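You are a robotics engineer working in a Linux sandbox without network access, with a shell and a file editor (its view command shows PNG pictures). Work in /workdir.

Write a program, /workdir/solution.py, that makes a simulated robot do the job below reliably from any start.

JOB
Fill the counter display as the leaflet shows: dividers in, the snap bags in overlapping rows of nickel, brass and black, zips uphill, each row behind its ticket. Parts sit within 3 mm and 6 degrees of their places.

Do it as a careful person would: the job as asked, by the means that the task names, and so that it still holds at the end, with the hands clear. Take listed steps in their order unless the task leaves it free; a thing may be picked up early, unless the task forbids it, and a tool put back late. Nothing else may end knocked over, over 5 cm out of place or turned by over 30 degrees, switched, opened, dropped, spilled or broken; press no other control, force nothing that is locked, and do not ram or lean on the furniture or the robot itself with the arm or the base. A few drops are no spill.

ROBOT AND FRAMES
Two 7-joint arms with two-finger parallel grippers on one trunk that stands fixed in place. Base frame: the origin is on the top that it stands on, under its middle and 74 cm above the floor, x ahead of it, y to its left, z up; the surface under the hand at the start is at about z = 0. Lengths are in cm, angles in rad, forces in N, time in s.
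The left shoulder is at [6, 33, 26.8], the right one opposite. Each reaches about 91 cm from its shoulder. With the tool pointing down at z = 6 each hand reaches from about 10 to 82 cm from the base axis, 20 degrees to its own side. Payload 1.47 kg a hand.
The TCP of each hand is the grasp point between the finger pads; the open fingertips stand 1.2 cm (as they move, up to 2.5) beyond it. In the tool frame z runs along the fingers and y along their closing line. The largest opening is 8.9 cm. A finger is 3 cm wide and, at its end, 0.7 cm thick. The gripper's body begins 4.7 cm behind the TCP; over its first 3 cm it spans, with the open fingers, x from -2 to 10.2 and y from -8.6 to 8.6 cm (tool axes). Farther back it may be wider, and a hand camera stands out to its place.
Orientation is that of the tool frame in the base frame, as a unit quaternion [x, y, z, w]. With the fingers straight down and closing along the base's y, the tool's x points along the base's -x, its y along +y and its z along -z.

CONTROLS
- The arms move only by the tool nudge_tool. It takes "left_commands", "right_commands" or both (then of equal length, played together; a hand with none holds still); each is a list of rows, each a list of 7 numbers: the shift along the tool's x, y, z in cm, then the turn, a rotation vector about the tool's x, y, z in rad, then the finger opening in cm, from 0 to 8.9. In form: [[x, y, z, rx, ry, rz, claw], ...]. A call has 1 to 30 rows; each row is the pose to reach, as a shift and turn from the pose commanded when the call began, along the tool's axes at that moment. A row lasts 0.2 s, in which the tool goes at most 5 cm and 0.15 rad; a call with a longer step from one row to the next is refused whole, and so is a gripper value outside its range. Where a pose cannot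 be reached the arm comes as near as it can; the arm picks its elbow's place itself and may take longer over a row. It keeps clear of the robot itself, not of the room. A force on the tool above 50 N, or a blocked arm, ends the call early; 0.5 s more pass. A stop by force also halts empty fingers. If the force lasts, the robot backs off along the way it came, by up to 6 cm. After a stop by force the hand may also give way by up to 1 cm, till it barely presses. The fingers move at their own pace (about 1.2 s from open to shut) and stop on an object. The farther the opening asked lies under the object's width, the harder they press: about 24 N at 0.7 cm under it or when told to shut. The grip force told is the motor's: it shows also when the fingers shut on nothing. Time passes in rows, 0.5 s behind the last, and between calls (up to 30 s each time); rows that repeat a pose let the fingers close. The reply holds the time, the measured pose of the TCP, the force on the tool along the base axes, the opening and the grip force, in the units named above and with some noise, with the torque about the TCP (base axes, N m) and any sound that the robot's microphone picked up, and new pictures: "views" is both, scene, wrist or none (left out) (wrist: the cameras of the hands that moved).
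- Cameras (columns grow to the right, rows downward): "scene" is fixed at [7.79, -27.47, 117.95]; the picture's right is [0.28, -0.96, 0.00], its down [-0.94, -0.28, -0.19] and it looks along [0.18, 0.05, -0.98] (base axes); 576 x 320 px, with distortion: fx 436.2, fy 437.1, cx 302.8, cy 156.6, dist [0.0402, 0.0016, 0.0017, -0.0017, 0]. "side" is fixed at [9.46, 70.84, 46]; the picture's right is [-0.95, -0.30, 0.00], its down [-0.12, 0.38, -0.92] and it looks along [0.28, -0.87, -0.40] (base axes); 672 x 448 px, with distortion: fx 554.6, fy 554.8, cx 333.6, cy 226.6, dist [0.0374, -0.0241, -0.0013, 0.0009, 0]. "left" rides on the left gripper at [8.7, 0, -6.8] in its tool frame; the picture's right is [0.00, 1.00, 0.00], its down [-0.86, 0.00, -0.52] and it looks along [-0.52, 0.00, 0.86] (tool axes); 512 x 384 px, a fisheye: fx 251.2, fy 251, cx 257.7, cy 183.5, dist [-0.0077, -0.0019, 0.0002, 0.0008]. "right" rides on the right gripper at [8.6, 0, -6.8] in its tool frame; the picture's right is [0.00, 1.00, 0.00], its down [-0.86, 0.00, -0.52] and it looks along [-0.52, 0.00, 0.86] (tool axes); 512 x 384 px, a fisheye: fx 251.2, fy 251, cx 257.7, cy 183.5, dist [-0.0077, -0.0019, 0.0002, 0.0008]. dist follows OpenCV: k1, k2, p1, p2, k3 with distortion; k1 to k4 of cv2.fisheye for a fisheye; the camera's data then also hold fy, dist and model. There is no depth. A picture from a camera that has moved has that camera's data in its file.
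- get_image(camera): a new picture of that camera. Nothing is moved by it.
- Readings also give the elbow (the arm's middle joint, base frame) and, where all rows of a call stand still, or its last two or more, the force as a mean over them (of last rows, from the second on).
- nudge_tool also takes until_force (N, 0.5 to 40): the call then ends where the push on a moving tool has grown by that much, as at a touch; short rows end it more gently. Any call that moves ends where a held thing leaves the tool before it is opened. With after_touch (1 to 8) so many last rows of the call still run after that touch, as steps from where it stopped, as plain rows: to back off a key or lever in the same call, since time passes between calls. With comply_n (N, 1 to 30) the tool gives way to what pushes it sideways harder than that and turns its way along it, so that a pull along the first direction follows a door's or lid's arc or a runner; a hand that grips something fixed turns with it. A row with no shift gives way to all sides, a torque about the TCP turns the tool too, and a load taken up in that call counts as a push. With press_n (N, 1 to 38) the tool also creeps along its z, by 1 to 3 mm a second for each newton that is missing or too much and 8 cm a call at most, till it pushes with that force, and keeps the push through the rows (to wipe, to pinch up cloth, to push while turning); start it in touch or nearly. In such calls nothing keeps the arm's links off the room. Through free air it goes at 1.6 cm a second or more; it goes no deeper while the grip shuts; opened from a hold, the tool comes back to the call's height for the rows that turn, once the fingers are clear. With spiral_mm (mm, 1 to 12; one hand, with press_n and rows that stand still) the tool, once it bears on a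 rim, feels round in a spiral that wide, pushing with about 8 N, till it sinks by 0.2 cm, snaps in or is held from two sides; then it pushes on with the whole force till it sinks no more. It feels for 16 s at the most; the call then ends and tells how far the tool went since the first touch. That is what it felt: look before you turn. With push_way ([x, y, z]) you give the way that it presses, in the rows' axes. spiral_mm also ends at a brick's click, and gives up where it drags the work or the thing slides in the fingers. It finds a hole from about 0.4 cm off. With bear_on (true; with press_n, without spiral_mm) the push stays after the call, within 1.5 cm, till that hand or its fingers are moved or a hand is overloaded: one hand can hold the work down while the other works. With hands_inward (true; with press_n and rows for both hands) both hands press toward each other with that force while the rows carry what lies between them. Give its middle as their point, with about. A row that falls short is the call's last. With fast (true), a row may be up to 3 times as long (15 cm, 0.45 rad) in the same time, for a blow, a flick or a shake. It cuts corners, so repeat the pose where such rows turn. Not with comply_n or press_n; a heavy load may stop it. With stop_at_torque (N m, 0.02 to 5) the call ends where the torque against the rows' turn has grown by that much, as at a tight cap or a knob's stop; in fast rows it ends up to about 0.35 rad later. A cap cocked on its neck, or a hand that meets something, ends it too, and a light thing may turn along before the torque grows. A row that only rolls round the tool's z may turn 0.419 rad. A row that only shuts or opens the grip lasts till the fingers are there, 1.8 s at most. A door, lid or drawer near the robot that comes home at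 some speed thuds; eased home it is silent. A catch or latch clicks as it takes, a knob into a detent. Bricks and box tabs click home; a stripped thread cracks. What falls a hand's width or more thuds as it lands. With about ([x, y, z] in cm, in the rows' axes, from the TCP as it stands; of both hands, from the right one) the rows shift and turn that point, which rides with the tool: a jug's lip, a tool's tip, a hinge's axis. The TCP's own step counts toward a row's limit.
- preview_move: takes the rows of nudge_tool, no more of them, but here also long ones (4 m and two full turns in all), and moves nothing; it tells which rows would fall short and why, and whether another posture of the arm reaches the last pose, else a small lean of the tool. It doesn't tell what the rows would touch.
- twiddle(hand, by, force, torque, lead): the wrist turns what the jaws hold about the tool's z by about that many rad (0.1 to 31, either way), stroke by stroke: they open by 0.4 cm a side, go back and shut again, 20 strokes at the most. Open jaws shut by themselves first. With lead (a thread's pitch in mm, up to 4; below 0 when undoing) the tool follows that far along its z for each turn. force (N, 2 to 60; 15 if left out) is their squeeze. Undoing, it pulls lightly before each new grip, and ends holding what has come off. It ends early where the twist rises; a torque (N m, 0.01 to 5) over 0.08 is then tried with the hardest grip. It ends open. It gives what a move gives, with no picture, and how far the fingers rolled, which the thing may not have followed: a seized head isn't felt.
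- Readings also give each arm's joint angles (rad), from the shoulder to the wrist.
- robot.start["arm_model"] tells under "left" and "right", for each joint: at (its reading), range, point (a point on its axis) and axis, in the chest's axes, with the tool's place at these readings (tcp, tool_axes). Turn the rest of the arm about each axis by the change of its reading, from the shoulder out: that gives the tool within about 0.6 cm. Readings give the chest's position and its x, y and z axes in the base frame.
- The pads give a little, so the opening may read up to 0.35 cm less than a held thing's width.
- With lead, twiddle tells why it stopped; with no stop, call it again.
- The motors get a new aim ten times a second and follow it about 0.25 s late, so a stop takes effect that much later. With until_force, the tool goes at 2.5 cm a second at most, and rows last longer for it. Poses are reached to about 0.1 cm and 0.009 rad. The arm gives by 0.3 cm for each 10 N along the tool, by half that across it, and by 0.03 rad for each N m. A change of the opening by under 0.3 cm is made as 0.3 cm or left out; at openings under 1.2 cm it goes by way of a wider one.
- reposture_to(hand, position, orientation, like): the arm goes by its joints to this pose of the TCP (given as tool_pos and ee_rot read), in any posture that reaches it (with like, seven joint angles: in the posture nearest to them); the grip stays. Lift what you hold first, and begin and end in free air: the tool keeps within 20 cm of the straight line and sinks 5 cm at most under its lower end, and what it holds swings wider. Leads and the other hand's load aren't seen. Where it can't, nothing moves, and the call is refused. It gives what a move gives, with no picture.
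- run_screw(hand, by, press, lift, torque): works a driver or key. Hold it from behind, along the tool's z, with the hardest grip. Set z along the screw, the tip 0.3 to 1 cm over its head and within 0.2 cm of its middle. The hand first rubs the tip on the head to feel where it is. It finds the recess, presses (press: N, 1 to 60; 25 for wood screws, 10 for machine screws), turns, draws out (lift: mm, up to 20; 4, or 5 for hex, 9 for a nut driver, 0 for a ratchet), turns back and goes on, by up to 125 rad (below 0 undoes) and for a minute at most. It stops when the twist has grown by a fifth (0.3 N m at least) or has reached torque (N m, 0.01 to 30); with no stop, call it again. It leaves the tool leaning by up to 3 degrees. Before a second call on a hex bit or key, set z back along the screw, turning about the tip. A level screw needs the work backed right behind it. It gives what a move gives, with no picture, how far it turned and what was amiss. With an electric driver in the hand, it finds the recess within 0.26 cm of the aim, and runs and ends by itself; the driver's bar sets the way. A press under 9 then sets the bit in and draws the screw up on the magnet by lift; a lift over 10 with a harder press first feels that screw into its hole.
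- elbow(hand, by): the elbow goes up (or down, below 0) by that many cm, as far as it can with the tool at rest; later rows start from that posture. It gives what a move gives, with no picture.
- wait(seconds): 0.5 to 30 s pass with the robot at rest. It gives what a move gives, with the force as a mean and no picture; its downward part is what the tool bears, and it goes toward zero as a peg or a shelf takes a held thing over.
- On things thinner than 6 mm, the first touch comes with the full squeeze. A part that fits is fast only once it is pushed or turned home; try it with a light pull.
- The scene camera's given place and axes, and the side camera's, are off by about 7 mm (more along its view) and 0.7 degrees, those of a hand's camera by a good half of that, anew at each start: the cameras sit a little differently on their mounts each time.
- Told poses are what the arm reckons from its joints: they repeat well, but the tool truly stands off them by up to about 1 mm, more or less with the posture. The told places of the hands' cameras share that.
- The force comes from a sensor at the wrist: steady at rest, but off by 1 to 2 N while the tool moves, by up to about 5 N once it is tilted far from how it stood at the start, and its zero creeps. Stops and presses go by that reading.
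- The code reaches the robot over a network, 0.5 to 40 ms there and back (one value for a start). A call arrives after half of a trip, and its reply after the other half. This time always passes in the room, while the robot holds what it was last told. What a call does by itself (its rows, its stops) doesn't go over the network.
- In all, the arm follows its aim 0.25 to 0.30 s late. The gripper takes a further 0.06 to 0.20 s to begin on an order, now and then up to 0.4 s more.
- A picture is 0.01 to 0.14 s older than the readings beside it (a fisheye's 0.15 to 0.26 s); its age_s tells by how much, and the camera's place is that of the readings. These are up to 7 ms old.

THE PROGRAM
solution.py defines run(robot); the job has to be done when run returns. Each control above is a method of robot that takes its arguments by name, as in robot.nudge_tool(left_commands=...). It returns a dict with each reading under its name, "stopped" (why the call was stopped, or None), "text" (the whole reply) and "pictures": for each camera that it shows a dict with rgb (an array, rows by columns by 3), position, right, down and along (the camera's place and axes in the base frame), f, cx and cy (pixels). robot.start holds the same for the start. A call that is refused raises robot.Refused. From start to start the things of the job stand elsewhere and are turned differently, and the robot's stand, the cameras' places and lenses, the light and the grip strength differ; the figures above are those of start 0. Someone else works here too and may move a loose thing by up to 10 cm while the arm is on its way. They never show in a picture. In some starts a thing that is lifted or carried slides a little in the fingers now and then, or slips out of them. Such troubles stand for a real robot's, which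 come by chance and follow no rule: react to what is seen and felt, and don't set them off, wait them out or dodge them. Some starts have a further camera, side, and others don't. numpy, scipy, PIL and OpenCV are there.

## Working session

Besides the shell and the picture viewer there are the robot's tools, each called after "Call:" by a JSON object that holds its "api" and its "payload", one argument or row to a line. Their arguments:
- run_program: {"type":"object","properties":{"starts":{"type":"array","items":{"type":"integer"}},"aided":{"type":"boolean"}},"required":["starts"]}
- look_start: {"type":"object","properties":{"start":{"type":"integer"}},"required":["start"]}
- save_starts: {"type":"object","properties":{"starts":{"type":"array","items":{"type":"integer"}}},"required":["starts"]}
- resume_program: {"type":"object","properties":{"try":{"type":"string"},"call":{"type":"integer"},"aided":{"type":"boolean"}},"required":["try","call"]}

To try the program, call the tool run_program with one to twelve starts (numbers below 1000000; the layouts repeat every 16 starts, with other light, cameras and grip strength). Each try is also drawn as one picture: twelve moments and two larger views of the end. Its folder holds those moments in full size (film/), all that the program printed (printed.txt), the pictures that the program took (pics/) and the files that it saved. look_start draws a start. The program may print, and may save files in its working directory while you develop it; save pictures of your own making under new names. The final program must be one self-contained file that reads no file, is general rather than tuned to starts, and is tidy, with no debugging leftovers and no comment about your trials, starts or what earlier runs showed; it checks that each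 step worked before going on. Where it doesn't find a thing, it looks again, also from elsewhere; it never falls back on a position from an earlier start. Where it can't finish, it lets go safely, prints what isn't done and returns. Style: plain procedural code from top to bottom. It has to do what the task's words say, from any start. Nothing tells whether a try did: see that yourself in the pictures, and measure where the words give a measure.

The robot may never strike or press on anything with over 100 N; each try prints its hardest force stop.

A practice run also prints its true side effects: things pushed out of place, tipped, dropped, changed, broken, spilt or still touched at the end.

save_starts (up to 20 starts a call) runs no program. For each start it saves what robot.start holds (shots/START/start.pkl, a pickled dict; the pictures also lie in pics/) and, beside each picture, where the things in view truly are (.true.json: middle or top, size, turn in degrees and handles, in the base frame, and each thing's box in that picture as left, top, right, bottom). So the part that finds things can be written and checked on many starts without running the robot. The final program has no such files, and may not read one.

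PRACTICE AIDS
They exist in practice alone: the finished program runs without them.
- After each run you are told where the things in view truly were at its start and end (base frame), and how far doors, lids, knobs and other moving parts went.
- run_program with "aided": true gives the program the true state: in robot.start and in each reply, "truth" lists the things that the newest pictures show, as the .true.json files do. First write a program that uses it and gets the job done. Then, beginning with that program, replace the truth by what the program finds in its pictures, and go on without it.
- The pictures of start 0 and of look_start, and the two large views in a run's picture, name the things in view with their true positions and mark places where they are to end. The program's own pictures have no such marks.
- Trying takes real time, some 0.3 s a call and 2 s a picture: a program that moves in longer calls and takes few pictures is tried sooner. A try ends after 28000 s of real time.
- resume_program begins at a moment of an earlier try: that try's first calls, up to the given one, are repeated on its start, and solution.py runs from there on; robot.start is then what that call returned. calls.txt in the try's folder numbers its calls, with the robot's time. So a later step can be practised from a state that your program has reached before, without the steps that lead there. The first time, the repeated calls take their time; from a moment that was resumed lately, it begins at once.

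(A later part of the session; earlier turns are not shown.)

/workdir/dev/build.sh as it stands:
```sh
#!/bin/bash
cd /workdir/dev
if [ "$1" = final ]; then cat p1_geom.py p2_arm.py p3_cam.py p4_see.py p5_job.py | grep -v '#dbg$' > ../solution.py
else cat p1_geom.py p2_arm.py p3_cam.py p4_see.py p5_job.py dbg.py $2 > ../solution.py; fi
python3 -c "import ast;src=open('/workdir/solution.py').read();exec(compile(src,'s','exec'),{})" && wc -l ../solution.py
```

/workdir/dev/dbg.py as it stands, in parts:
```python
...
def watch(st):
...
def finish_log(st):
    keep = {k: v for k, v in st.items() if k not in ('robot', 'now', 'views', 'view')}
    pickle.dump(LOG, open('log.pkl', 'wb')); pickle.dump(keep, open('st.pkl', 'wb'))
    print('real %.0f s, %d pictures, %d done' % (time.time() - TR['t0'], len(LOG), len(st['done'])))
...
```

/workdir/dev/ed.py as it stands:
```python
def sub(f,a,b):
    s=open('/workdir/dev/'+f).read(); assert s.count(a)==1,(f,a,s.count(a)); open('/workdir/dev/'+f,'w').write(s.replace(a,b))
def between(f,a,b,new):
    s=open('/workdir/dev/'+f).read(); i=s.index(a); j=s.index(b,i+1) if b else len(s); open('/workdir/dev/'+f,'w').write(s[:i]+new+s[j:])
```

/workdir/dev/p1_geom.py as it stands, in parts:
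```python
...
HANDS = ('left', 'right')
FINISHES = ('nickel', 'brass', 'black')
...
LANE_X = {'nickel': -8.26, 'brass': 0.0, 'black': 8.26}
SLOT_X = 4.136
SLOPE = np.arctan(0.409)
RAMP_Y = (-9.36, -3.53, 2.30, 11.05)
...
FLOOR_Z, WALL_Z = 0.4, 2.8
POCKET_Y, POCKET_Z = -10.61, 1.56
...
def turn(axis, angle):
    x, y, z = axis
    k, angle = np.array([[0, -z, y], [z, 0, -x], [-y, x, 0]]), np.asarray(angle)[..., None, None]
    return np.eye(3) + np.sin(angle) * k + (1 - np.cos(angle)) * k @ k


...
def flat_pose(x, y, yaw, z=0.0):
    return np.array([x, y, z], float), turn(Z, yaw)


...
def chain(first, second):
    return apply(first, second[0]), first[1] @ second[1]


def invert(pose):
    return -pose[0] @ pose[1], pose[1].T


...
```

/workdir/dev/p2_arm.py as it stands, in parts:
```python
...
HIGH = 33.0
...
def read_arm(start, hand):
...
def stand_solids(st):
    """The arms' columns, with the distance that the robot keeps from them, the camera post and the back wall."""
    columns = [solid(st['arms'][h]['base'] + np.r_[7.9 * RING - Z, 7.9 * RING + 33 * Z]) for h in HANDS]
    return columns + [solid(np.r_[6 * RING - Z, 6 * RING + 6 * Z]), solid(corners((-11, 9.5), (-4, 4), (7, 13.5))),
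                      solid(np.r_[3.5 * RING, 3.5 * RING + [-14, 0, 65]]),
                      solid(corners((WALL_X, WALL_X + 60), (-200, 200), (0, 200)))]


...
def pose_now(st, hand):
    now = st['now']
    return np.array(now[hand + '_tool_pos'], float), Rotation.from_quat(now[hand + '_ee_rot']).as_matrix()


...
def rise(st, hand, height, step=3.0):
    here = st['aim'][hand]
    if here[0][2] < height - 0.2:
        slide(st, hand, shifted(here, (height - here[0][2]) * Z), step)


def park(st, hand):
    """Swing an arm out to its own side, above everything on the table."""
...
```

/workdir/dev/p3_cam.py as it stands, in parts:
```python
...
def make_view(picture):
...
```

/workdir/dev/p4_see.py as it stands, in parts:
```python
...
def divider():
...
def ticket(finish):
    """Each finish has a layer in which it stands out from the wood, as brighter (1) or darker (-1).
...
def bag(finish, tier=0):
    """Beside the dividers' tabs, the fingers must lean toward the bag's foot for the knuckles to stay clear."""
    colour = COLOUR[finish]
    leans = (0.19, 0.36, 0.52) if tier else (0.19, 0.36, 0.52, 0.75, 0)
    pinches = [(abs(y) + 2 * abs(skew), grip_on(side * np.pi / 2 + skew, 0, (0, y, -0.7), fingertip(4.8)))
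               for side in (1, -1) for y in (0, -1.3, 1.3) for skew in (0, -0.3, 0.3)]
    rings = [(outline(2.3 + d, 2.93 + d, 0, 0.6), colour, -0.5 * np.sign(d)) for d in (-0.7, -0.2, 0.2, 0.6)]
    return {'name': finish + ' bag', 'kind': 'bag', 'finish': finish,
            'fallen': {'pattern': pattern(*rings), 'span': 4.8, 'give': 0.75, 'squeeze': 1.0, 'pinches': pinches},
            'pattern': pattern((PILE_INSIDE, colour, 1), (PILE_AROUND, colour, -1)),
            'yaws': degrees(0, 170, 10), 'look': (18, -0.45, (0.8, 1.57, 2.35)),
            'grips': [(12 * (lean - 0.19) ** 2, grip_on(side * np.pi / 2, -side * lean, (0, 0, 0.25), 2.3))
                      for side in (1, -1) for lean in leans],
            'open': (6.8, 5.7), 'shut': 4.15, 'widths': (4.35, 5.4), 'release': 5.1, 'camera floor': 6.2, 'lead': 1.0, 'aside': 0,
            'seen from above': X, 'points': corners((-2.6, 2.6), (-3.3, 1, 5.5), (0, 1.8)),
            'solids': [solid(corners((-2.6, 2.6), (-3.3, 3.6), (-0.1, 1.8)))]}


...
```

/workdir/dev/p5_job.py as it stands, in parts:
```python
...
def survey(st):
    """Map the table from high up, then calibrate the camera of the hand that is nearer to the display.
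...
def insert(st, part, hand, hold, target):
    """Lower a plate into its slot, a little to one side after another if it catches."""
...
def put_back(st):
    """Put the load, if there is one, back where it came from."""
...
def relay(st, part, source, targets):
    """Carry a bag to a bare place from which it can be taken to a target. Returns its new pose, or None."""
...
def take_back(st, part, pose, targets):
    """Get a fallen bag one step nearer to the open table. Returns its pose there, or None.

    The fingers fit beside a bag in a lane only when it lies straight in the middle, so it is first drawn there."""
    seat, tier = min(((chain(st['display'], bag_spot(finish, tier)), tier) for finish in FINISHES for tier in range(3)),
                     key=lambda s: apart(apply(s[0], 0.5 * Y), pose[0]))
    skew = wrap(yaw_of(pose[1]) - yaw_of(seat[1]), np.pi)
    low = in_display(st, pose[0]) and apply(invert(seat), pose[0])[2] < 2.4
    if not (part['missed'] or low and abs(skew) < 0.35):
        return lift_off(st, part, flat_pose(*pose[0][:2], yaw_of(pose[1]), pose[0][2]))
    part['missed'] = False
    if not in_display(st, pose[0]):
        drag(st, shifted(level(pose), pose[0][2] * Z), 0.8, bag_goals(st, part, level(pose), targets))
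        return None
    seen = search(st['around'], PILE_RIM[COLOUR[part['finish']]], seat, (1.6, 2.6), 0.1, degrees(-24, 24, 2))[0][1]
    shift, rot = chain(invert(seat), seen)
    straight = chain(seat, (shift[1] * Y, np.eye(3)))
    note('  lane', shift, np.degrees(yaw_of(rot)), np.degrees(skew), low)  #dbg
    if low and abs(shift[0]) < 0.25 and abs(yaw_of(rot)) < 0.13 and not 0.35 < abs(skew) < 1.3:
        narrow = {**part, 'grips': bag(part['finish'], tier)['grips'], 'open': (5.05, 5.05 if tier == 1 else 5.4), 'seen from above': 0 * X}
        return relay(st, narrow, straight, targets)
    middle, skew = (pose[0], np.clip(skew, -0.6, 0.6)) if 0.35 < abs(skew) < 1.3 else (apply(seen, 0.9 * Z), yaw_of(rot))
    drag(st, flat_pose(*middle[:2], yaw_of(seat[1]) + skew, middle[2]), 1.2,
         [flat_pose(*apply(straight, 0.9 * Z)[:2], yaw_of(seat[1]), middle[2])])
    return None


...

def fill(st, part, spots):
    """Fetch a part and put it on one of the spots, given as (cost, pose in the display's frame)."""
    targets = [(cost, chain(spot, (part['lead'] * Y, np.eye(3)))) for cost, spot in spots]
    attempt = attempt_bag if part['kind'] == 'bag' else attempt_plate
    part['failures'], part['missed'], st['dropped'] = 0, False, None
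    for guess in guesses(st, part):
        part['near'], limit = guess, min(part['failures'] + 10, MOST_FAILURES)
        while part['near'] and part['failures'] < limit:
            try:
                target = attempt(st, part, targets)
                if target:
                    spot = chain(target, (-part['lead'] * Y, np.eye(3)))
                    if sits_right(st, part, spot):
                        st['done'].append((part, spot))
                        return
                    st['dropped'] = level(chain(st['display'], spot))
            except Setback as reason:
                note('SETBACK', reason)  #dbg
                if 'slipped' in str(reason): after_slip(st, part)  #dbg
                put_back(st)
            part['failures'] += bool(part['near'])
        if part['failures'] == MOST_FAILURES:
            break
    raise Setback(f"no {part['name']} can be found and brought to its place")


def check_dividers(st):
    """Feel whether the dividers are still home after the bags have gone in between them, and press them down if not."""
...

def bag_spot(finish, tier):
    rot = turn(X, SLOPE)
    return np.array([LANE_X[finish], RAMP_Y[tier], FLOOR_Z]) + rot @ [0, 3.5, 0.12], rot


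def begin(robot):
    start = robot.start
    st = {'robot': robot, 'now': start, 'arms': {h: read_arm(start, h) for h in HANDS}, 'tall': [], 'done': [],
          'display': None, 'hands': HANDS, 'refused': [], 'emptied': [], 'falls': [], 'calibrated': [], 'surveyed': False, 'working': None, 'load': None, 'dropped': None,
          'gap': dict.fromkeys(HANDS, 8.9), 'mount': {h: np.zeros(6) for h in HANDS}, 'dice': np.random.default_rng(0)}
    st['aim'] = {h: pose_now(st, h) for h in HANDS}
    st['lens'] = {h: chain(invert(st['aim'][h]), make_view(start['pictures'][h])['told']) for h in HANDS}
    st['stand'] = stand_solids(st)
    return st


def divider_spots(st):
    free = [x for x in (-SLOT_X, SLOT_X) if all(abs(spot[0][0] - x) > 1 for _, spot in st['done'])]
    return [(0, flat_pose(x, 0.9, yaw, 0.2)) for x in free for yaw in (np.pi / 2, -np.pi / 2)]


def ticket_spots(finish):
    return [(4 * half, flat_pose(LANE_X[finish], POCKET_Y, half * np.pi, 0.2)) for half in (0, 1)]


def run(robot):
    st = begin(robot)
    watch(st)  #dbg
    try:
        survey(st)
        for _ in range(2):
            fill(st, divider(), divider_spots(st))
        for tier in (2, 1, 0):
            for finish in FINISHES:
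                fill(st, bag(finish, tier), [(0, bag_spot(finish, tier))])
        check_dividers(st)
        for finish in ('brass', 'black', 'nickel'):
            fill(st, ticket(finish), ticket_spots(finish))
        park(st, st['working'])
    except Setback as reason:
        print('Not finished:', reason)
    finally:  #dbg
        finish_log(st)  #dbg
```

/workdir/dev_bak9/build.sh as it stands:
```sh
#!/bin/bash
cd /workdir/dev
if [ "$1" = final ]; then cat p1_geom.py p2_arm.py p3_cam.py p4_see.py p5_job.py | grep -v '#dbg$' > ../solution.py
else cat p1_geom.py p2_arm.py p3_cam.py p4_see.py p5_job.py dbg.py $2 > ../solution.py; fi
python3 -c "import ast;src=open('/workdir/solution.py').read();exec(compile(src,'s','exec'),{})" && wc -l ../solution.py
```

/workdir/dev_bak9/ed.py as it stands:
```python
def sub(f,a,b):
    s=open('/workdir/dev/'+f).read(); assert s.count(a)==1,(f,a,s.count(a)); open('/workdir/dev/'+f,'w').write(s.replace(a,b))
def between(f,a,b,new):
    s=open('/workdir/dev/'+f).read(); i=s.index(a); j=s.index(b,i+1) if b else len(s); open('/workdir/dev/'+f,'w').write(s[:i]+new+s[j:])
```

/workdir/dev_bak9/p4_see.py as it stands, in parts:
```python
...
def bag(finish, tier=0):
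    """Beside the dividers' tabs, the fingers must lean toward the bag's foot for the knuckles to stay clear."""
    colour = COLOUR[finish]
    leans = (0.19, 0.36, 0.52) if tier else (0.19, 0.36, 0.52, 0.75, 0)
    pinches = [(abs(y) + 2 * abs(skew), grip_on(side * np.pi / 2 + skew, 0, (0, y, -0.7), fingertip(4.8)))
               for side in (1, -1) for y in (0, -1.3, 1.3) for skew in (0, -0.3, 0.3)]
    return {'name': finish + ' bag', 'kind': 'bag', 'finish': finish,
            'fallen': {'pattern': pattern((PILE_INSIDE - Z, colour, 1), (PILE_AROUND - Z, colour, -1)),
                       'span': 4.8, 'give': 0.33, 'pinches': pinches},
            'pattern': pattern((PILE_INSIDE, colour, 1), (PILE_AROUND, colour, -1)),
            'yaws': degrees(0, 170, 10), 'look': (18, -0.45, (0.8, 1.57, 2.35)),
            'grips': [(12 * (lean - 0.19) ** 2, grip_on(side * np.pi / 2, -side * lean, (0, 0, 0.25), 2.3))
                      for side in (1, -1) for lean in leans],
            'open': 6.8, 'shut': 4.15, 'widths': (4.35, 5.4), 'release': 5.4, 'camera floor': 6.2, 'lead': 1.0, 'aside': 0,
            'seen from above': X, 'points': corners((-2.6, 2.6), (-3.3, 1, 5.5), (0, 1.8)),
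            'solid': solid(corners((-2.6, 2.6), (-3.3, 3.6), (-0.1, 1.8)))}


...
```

```bash
cd /workdir; cat dev/p2_arm.py
```

```text
# ---------------------------------------------------------------- arms

CARRY_FLOOR = 7.5
HIGH = 33.0
WALL_X = 71.0
RING = turn(Z, np.arange(16) * np.pi / 8) @ X
# Posture families: the joint that is held, its value, a seed for the wrist's bend, and a cost.
FAMILIES = ((2, 0.0, 1.2, 0.0), (4, 2.5, -0.7, 0.5), (4, -2.5, -0.7, 0.5), (2, 0.7, 1.2, 0.7), (2, -0.7, 1.2, 0.7),
            (4, 2.0, -0.9, 1.0), (4, -2.0, -0.9, 1.0), (4, 2.85, -0.5, 0.6), (4, -2.85, -0.5, 0.6))


class Setback(Exception):
    """A step didn't work out."""


def read_arm(start, hand):
    model = start['arm_model'][hand]
    chest = np.array(start['chest position'], float), np.array(start['chest axes'], float).T
    axes = np.array(model['axis']) @ chest[1].T
    tool = apply(chest, model['tcp']), Rotation.from_matrix(chest[1] @ np.array(model['tool_axes']).T).as_matrix()
    points = apply(chest, model['point'])
    base = points[0] * [1, 1, 0]
    return {'zero': np.array(model['at']), 'range': np.array(model['range']), 'points': points, 'tool': tool,
            'axes': axes / np.linalg.norm(axes, axis=1)[:, None], 'base': base,
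            'parked': solid(base + np.r_[11 * RING + 10 * Z, 11 * RING + 65 * Z])}


def forward(arm, joints):
    """The tool's pose, and a point and the axis of each joint, for one posture or a row of postures."""
    rot, shift = np.eye(3), np.zeros(3)
    points, axes = np.zeros((2, *joints.shape, 3))
    for i in range(7):
        points[..., i, :], axes[..., i, :] = rot @ arm['points'][i] + shift, rot @ arm['axes'][i]
        rot = rot @ turn(arm['axes'][i], joints[..., i] - arm['zero'][i])
        shift = points[..., i, :] - rot @ arm['points'][i]
    return (rot @ arm['tool'][0] + shift, rot @ arm['tool'][1]), points, axes


def inverse(arm, pose, seed, held_joint):
    """Joints that reach the pose from the seed with one joint held, or None."""
    joints = np.array(seed, float)
    free = [i for i in range(7) if i != held_joint]
    for _ in range(30):
        (p, rot), points, axes = forward(arm, joints)
        miss = np.r_[(pose[0] - p) / 30, rotvec(pose[1] @ rot.T)]
        if np.abs(miss).max() < 3e-4:
            joints[[0, 2, 4, 6]] = wrap(joints[[0, 2, 4, 6]])
            return joints
        jac = np.r_[np.cross(axes, p - points).T / 30, axes.T][:, free]
        step = np.linalg.solve(jac.T @ jac + 1e-4 * np.eye(6), jac.T @ miss)
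        joints[free] += step * min(1, 0.4 / np.abs(step).max())
    return None


def family_seed(arm, pose, family):
    joint, value, bend, _ = family
    wrist = pose[0] - 22 * pose[1][:, 2] - arm['base']
    seed = np.array([0, -0.6 + np.hypot(*wrist[:2]) / 45, 0, 3.4 - np.hypot(*wrist[:2]) / 32, 0, bend, 0])
    seed[joint] = value
    now = forward(arm, seed)[0][0] - arm['base']
    seed[0] = wrap(np.arctan2(wrist[1], wrist[0]) - np.arctan2(now[1], now[0])) * np.sign(arm['axes'][0][2])
    rest = forward(arm, seed)[0][1].T @ pose[1]
    seed[6] = np.arctan2(rest[1, 0] - rest[0, 1], rest[0, 0] + rest[1, 1])
    seed[6] *= np.sign(arm['axes'][6] @ arm['tool'][1][:, 2])
    return seed


def strain(arm, joints):
    """How near a posture is to a joint's end or to a singular pose; inf where it is unusable."""
    if joints is None:
        return np.inf
    margin = np.minimum(joints - arm['range'][:, 0], arm['range'][:, 1] - joints)
    if margin.min() < 0.04 or joints[3] < 0.6 or joints[1] < -1.35 or abs(joints[0]) > 2.3:
        return np.inf
    return (3 * np.exp(-margin / 0.07).sum() + 4 * np.exp(-(joints[5] / 0.27) ** 2)
            + 3 * np.exp(-(joints[3] - 0.6) / 0.15) + 2 * max(0, -joints[1] - 0.9))


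def fingertip(gap):
    """How far the fingertips stand beyond the TCP at this opening."""
    return np.sqrt(5.5 ** 2 - (gap / 2 - 0.894) ** 2) - 3.0


def hand_points(gap):
    """Points on the outside of the fingers, knuckles, body, camera and wrist, in the tool's frame."""
    g, tip = gap / 2, fingertip(gap)
    rings = [(1.5, g + 0.75, tip), (1.7, g + 1.6, tip - 3.7), (1.3, g + 4.1, tip - 6.1),
             (2.2, 5.6, -4.7), (3.0, 5.8, -9), (3.2, 3.2, -15), (3.5, 3.5, -21), (4.5, 4.5, -27)]
    points = [corners((-a, 0, a), (-b, b), (z,)) for a, b, z in rings]
    camera = [corners((x,), (-1.9, 1.9), (z,)) for x, z in ((7.3, -7.5), (10.2, -5.9), (10.2, -9))]
    wrist = [corners((-4.5, 4.5), (0,), (-15, -21, -27)), corners((0,), (-4.5, 4.5), (-15, -21))]
    return np.vstack(points + camera + wrist)


def stand_solids(st):
    """The arms' columns, with the distance that the robot keeps from them, the camera post and the back wall."""
    columns = [solid(st['arms'][h]['base'] + np.r_[7.9 * RING - Z, 7.9 * RING + 33 * Z]) for h in HANDS]
    return columns + [solid(np.r_[6 * RING - Z, 6 * RING + 6 * Z]), solid(corners((-11, 9.5), (-4, 4), (7, 13.5))),
                      solid(np.r_[3.5 * RING, 3.5 * RING + [-14, 0, 65]]),
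                      solid(corners((WALL_X, WALL_X + 60), (-200, 200), (0, 200)))]


def tall_solids(st):
    return st['stand'] + st['tall']


def margins(st, hand, joints, points):
    """For each posture: the hand's height, and how far it and the elbow keep from the upper arms and tall things."""
    (place, rot), pivots, axes = forward(st['arms'][hand], joints)
    cloud = points @ rot.transpose(0, 2, 1) + place[:, None]
    upper = pivots[:, None, 1] + np.clip((cloud - pivots[:, None, 1]) @ axes[:, 2, :, None], 0, 30) * axes[:, None, 2]
    elbow = pivots[:, None, 3] + 7 * np.r_[np.eye(3), -np.eye(3)]
    return np.stack([cloud[..., 2].min(1), np.linalg.norm(cloud - upper, axis=2).min(1) - 8,
                     *distances(np.concatenate([cloud, elbow], 1), [st['arms'][other(hand)]['parked'], *tall_solids(st)])], 1)


def postures(st, hand, poses, gap):
    """Postures that take the hand through the poses with local moves, as (cost, joints at the first)."""
    arm, points = st['arms'][hand], hand_points(gap)
    if any(clearance(apply(pose, points), tall_solids(st)) < 0 or apart(pose[0] - 24 * pose[1][:, 2], arm['base']) > 73
           for pose in poses):
        return []
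    found = []
    for family in FAMILIES:
        if len(found) >= 2 and family[3] > min(f[0] for f in found):
            continue
        path = [inverse(arm, poses[0], family_seed(arm, poses[0], family), family[0])]
        for pose in poses[1:]:
            path.append(None if path[-1] is None else inverse(arm, pose, path[-1], family[0]))
        cost = max(strain(arm, joints) for joints in path)
        if cost < np.inf and np.ptp(path, axis=0).max() < 1.3:
            room = margins(st, hand, np.array(path), points)[:, 1:].min()
            if room >= 0:
                found.append((cost + family[3] + 2 * np.exp(-room / 0.7), path[0]))
    return sorted(found, key=lambda f: f[0])


def other(hand):
    return HANDS[1 - HANDS.index(hand)]


def joints_now(st, hand):
    return np.array(st['now'][hand + '_joint angles'])


def pose_now(st, hand):
    now = st['now']
    return np.array(now[hand + '_tool_pos'], float), Rotation.from_quat(now[hand + '_ee_rot']).as_matrix()


def gap_now(st, hand):
    return st['now'][hand + '_finger_gap']


def effort(a, b):
    return 0.15 * np.abs(a - b).max(-1) + 0.06 * np.abs(a - b).sum(-1)


def settle(st, hand, reply, aim):
    """Take note of a move's outcome. Returns whether the hand got to its aim; raises Setback if it lost its load."""
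    st['now'] = reply
    arrived = not reply['stopped'] and np.linalg.norm(aim[0] - pose_now(st, hand)[0]) < 0.6
    st['aim'][hand] = aim if arrived else pose_now(st, hand)
    if st['load'] and ('left the tool' in (reply['stopped'] or '') or gap_now(st, hand) < st['load']['least gap']):
        name, st['load'], st['dropped'] = st['load']['name'], None, flat_pose(*st['aim'][hand][0][:2], 0)
        st['falls'].append((name, st['dropped']))
        raise Setback(f'the {name} slipped out of the fingers')
    return arrived


def rows_to(st, hand, pose, step):
    """The first call's rows on the straight way to the pose, and whether they get there."""
    shift, rot = chain(invert(st['aim'][hand]), pose)
    move = np.r_[shift, rotvec(rot)]
    count = int(np.ceil(max(1, np.linalg.norm(shift) / step, np.linalg.norm(move[3:]) / min(0.12, step * 0.15))))
    return [[*map(float, move * k / count), st['gap'][hand]] for k in range(1, min(count, 30) + 1)], count <= 30


def slide(st, hand, pose, step=3.0, **guard):
    """Move the tool straight to the pose. Returns whether it got there without a stop."""
    while True:
        rows, last = rows_to(st, hand, pose, step)
        aim = chain(st['aim'][hand], (np.array(rows[-1][:3]), rotmat(np.array(rows[-1][3:6]))))
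        arrived = settle(st, hand, st['robot'].nudge_tool(**{hand + '_commands': rows}, **guard), aim)
        if last or not arrived:
            return arrived


def can_slide(st, hand, pose):
    rows = rows_to(st, hand, pose, 1.5)[0]
    return 'fall short' not in st['robot'].preview_move(**{hand + '_commands': rows})['text']


def set_gap(st, hand, gap):
    """Open or shut the fingers. Returns the opening that they reach."""
    if gap != st['gap'][hand]:
        st['gap'][hand] = float(gap)
        st['now'] = st['robot'].nudge_tool(**{hand + '_commands': [[0, 0, 0, 0, 0, 0, float(gap)]]})
    return gap_now(st, hand)


def route(st, hand, goal, points):
    """Postures that lead clear of everything from where the arm is to the goal, or None."""
    start, limits = joints_now(st, hand), st['arms'][hand]['range']
    ends = margins(st, hand, np.array([start, goal]), points).min(0)
    floor = CARRY_FLOOR if st['surveyed'] else HIGH - 5
    least = np.minimum(ends - 0.2, [floor] + [2.0] * (len(ends) - 1))

    def clear(a, b):
        return (margins(st, hand, np.linspace(a, b, 4 + int(9 * np.abs(a - b).max())), points) > least).all()

    if clear(start, goal):
        return [goal]
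    stops = []
    for near, far in ((start, goal), (goal, start)):
        detours = st['dice'].normal(size=(70, 7)) * [0.3, 0.3, 0.3, 0.3, 0.3, 0.3, 0.4] - [0, 0, 0, 0.3, 0, 0, 0]
        share, size = st['dice'].uniform([[0], [0.3]], [[0.6], [1.5]], (70, 2, 1)).transpose(1, 0, 2)
        tries = np.clip(near + (far - near) * share ** 2 / 0.6 + detours * size, limits[:, 0] + 0.1, limits[:, 1] - 0.1)
        stops.append([near] + [q for q in tries if strain(st['arms'][hand], q) < 5 and clear(near, q)])
    pairs = sorted(((a, b) for a in stops[0] for b in stops[1]),
                   key=lambda p: effort(start, p[0]) + effort(*p) + effort(p[1], goal)
                   + 0.25 * ((p[0] is not start) + (p[1] is not goal)))
    for a, b in pairs[1:500]:
        if clear(a, b):
            return [q for q in (a, b) if q is not start and q is not goal] + [goal]
    return None


def swing(st, hand, joints, pose=None, splits=3):
    """Go by the joints to a posture, in shorter pieces where the robot won't take it whole. Returns whether it did."""
    robot, here = st['robot'], joints_now(st, hand)
    pose = pose or forward(st['arms'][hand], joints)[0]
    try:
        reply = robot.reposture_to(hand=hand, position=pose[0].tolist(), like=joints.tolist(),
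                                   orientation=Rotation.from_matrix(pose[1]).as_quat().tolist())
    except robot.Refused:
        if np.abs(joints - here).max() < 0.5 or not splits:
            return np.abs(joints - here).max() < 1.2 and can_slide(st, hand, pose) and slide(st, hand, pose)
        return swing(st, hand, (here + joints) / 2, None, splits - 1) and swing(st, hand, joints, pose, splits - 1)
    arrived = settle(st, hand, reply, pose)
    if reply['stopped'] and 'left the tool' not in reply['stopped']:
        place = st['aim'][hand][0]
        st['tall'].append(solid(np.r_[place + 6 * RING + 3 * Z, place * [1, 1, 0] + 6 * RING]))
        rise(st, hand, place[2] + 8)
    return arrived


def travel(st, hand, pose, options):
    """Take the hand through free air to the pose, in the best of the given postures. Returns whether it got there."""
    take_over(st, hand)
    points = np.vstack([hand_points(gap_now(st, hand)), st['load']['points'] if st['load'] else np.zeros((0, 3))])
    options = sorted(options, key=lambda o: o[0] + effort(o[1], joints_now(st, hand)))
    for _, goal in (options[:3] * 2)[:4]:
        path = route(st, hand, goal, points)
        note('  route', path and len(path), goal) if not path or len(path) > 1 else 0  #dbg
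        if path and all(swing(st, hand, joints, pose if joints is goal else None) for joints in path):
            return True
    return False


def rise(st, hand, height, step=3.0):
    here = st['aim'][hand]
    if here[0][2] < height - 0.2:
        slide(st, hand, shifted(here, (height - here[0][2]) * Z), step)


def park(st, hand):
    """Swing an arm out to its own side, above everything on the table."""
    base = st['arms'][hand]['base']
    side = np.sign(base[1])
    rise(st, hand, 12)
    tries = [(base + [10, 44 * side, HIGH], tool_down(side * heading)) for heading in (0, -1.5, 3, -3)]
    options = [(o[0] + effort(o[1], joints_now(st, hand)), pose, o) for pose in tries
               for o in postures(st, hand, [pose], 8.9)[:1]]
    return any(travel(st, hand, pose, [o]) for _, pose, o in sorted(options, key=lambda o: o[0]))


def take_over(st, hand):
    """Only one arm works at a time; the other is parked."""
    if st['working'] != hand:
        st['working'] = other(hand)
        if not park(st, other(hand)):
            raise Setback(f"the {other(hand)} arm can't get out of the way")
        st['working'] = hand
```

```bash
cd /workdir; cp -r dev dev_bak10; cd dev; cat > e31.py <<'E'
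from ed import *
sub('p4_see.py', "'release': 5.1, 'camera floor': 6.2, 'lead': 1.0", "'release': 5.4, 'camera floor': 6.2, 'lead': 1.0")
sub('p4_see.py', "'kind': 'bag', 'finish': finish,", "'kind': 'bag', 'finish': finish, 'tier': tier,")
sub('p5_job.py', "        narrow = {**part, 'grips': bag(part['finish'], tier)['grips'], 'open': (5.05, 5.05 if tier == 1 else 5.4), 'seen from above': 0 * X}\n        return relay(st, narrow, straight, targets)",
 "        narrow = {**bag(part['finish'], tier), 'open': (5.4, 5.2), 'seen from above': 0 * X, 'failures': part['failures']}\n        return relay(st, narrow, straight, targets)")
sub('p5_job.py', '''def fill(st, part, spots):
    """Fetch a part and put it on one of the spots, given as (cost, pose in the display's frame)."""
    targets = [(cost, chain(spot, (part['lead'] * Y, np.eye(3)))) for cost, spot in spots]
''', '''def bag_spot(finish, tier):
    rot = turn(X, SLOPE)
    return np.array([LANE_X[finish], RAMP_Y[tier], FLOOR_Z]) + rot @ [0, 3.5, 0.12], rot


def free_spots(st, part):
    """Where the part may go, as (cost, pose in the display's frame)."""
    if part['kind'] == 'bag':
        return [(0, bag_spot(part['finish'], part['tier']))]
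    if part['kind'] == 'ticket':
        return [(4 * half, flat_pose(LANE_X[part['finish']], POCKET_Y, half * np.pi, 0.2)) for half in (0, 1)]
    free = [x for x in (-SLOT_X, SLOT_X) if all(abs(spot[0][0] - x) > 1 for _, spot in st['done'])]
    return [(0, flat_pose(x, 0.9, yaw, 0.2)) for x in free for yaw in (np.pi / 2, -np.pi / 2)]


def fill(st, part):
    """Fetch a part and put it in its place."""
    targets = [(cost, chain(spot, (part['lead'] * Y, np.eye(3)))) for cost, spot in free_spots(st, part)]
''')
s = open('p5_job.py').read()
i = s.rindex('def bag_spot(finish, tier):')
s = s[:i] + '''def begin(robot):
    start = robot.start
    st = {'robot': robot, 'now': start, 'arms': {h: read_arm(start, h) for h in HANDS}, 'dice': np.random.default_rng(0),
          'gap': dict.fromkeys(HANDS, 8.9), 'mount': {h: np.zeros(6) for h in HANDS}, 'calibrated': [], 'hands': HANDS,
          'working': None, 'load': None, 'surveyed': False, 'display': None, 'dropped': None,
          'tall': [], 'refused': [], 'emptied': [], 'falls': [], 'done': []}
    st['aim'] = {h: pose_now(st, h) for h in HANDS}
    st['lens'] = {h: chain(invert(st['aim'][h]), make_view(start['pictures'][h])['told']) for h in HANDS}
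    st['stand'] = stand_solids(st)
    return st


def withdraw(st):
    """Put down whatever is still held and take the hand away from the display."""
    try:
        put_back(st)
        if st['working'] and not park(st, st['working']):
            rise(st, st['working'], HIGH)
    except (Setback, st['robot'].Refused) as reason:
        print("The hand can't be taken away:", reason)


def run(robot):
    st = begin(robot)
    watch(st)  #dbg
    dividers = [divider(), divider()]
    bags = [bag(finish, tier) for tier in (2, 1, 0) for finish in FINISHES]
    tickets = [ticket(finish) for finish in ('brass', 'black', 'nickel')]
    try:
        survey(st)
        for part in dividers + bags:
            fill(st, part)
        check_dividers(st)
        for part in tickets:
            fill(st, part)
    except (Setback, robot.Refused) as reason:
        print('Not finished:', reason)
        print('Not in place:', ', '.join(part['name'] for part in (dividers + bags + tickets)[len(st['done']):]))
    withdraw(st)
    finish_log(st)  #dbg
'''
open('p5_job.py', 'w').write(s)
E
python e31.py; grep -n "divider_spots\|ticket_spots" *.py | grep -v "^e[0-9]" | cut -c1-120; ./build.sh dev; python -c "
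import sys; sys.path.insert(0,'/workdir'); import solution"
```

```text
t11.py:14:        for c,sp in ticket_spots(f)[:1]:
t29.py:6:    for part,spots in [(divider(),divider_spots(st)[:2]),(divider(),divider_spots(st)[2:])]+[(ticket(f),ticket_
t51.py:9:        t=time.time(); m=plan_meeting(st,part,giver,g,ticket_spots('black')); print(giver, m and (m[0][0],m[0][
t9.py:6:    jobs=[(divider(),'row divider',None)]*2+[(bag(f,t),f+' snap bag',[(0,bag_spot(f,t))]) for t in (2,1,0) for f
t9.py:8:        spots=spots or divider_spots(st)
x_case.py:19:        fill(st, part, divider_spots(st) if case['name'] == 'divider' else ticket_spots(part['finish']))
x_data.py:50:            for _ in range(2): drop_one(st, divider(), divider_spots(st))
x_data.py:52:            for _ in range(2): fill(st, divider(), divider_spots(st))
x_data.py:55:            for finish in DROP['rng'].permutation(FINISHES): drop_one(st, ticket(str(finish)), ticket_spots
x_drop.py:22:        jobs = [(divider(), lambda: divider_spots(st))] + [(ticket(f), lambda f=f: ticket_spots(f)) for f i
x_pinch.py:6:        targets = ticket_spots('brass')
x_rec.py:36:            go(st, divider(), divider_spots(st)); go(st, divider(), divider_spots(st), False)
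x_rec.py:37:            for finish in ("brass", "black", "nickel"): go(st, ticket(str(finish)), ticket_spots(str(finish)
x_rec.py:39:            for _ in range(2): go(st, divider(), divider_spots(st), False)
x_tmp.py:38:            go(st, divider(), divider_spots(st)); go(st, divider(), divider_spots(st), False)
x_tmp.py:39:            for finish in ("brass", "black", "nickel"): go(st, ticket(str(finish)), ticket_spots(str(finish)
x_tmp.py:41:            for _ in range(2): go(st, divider(), divider_spots(st), False)
1923 ../solution.py
```

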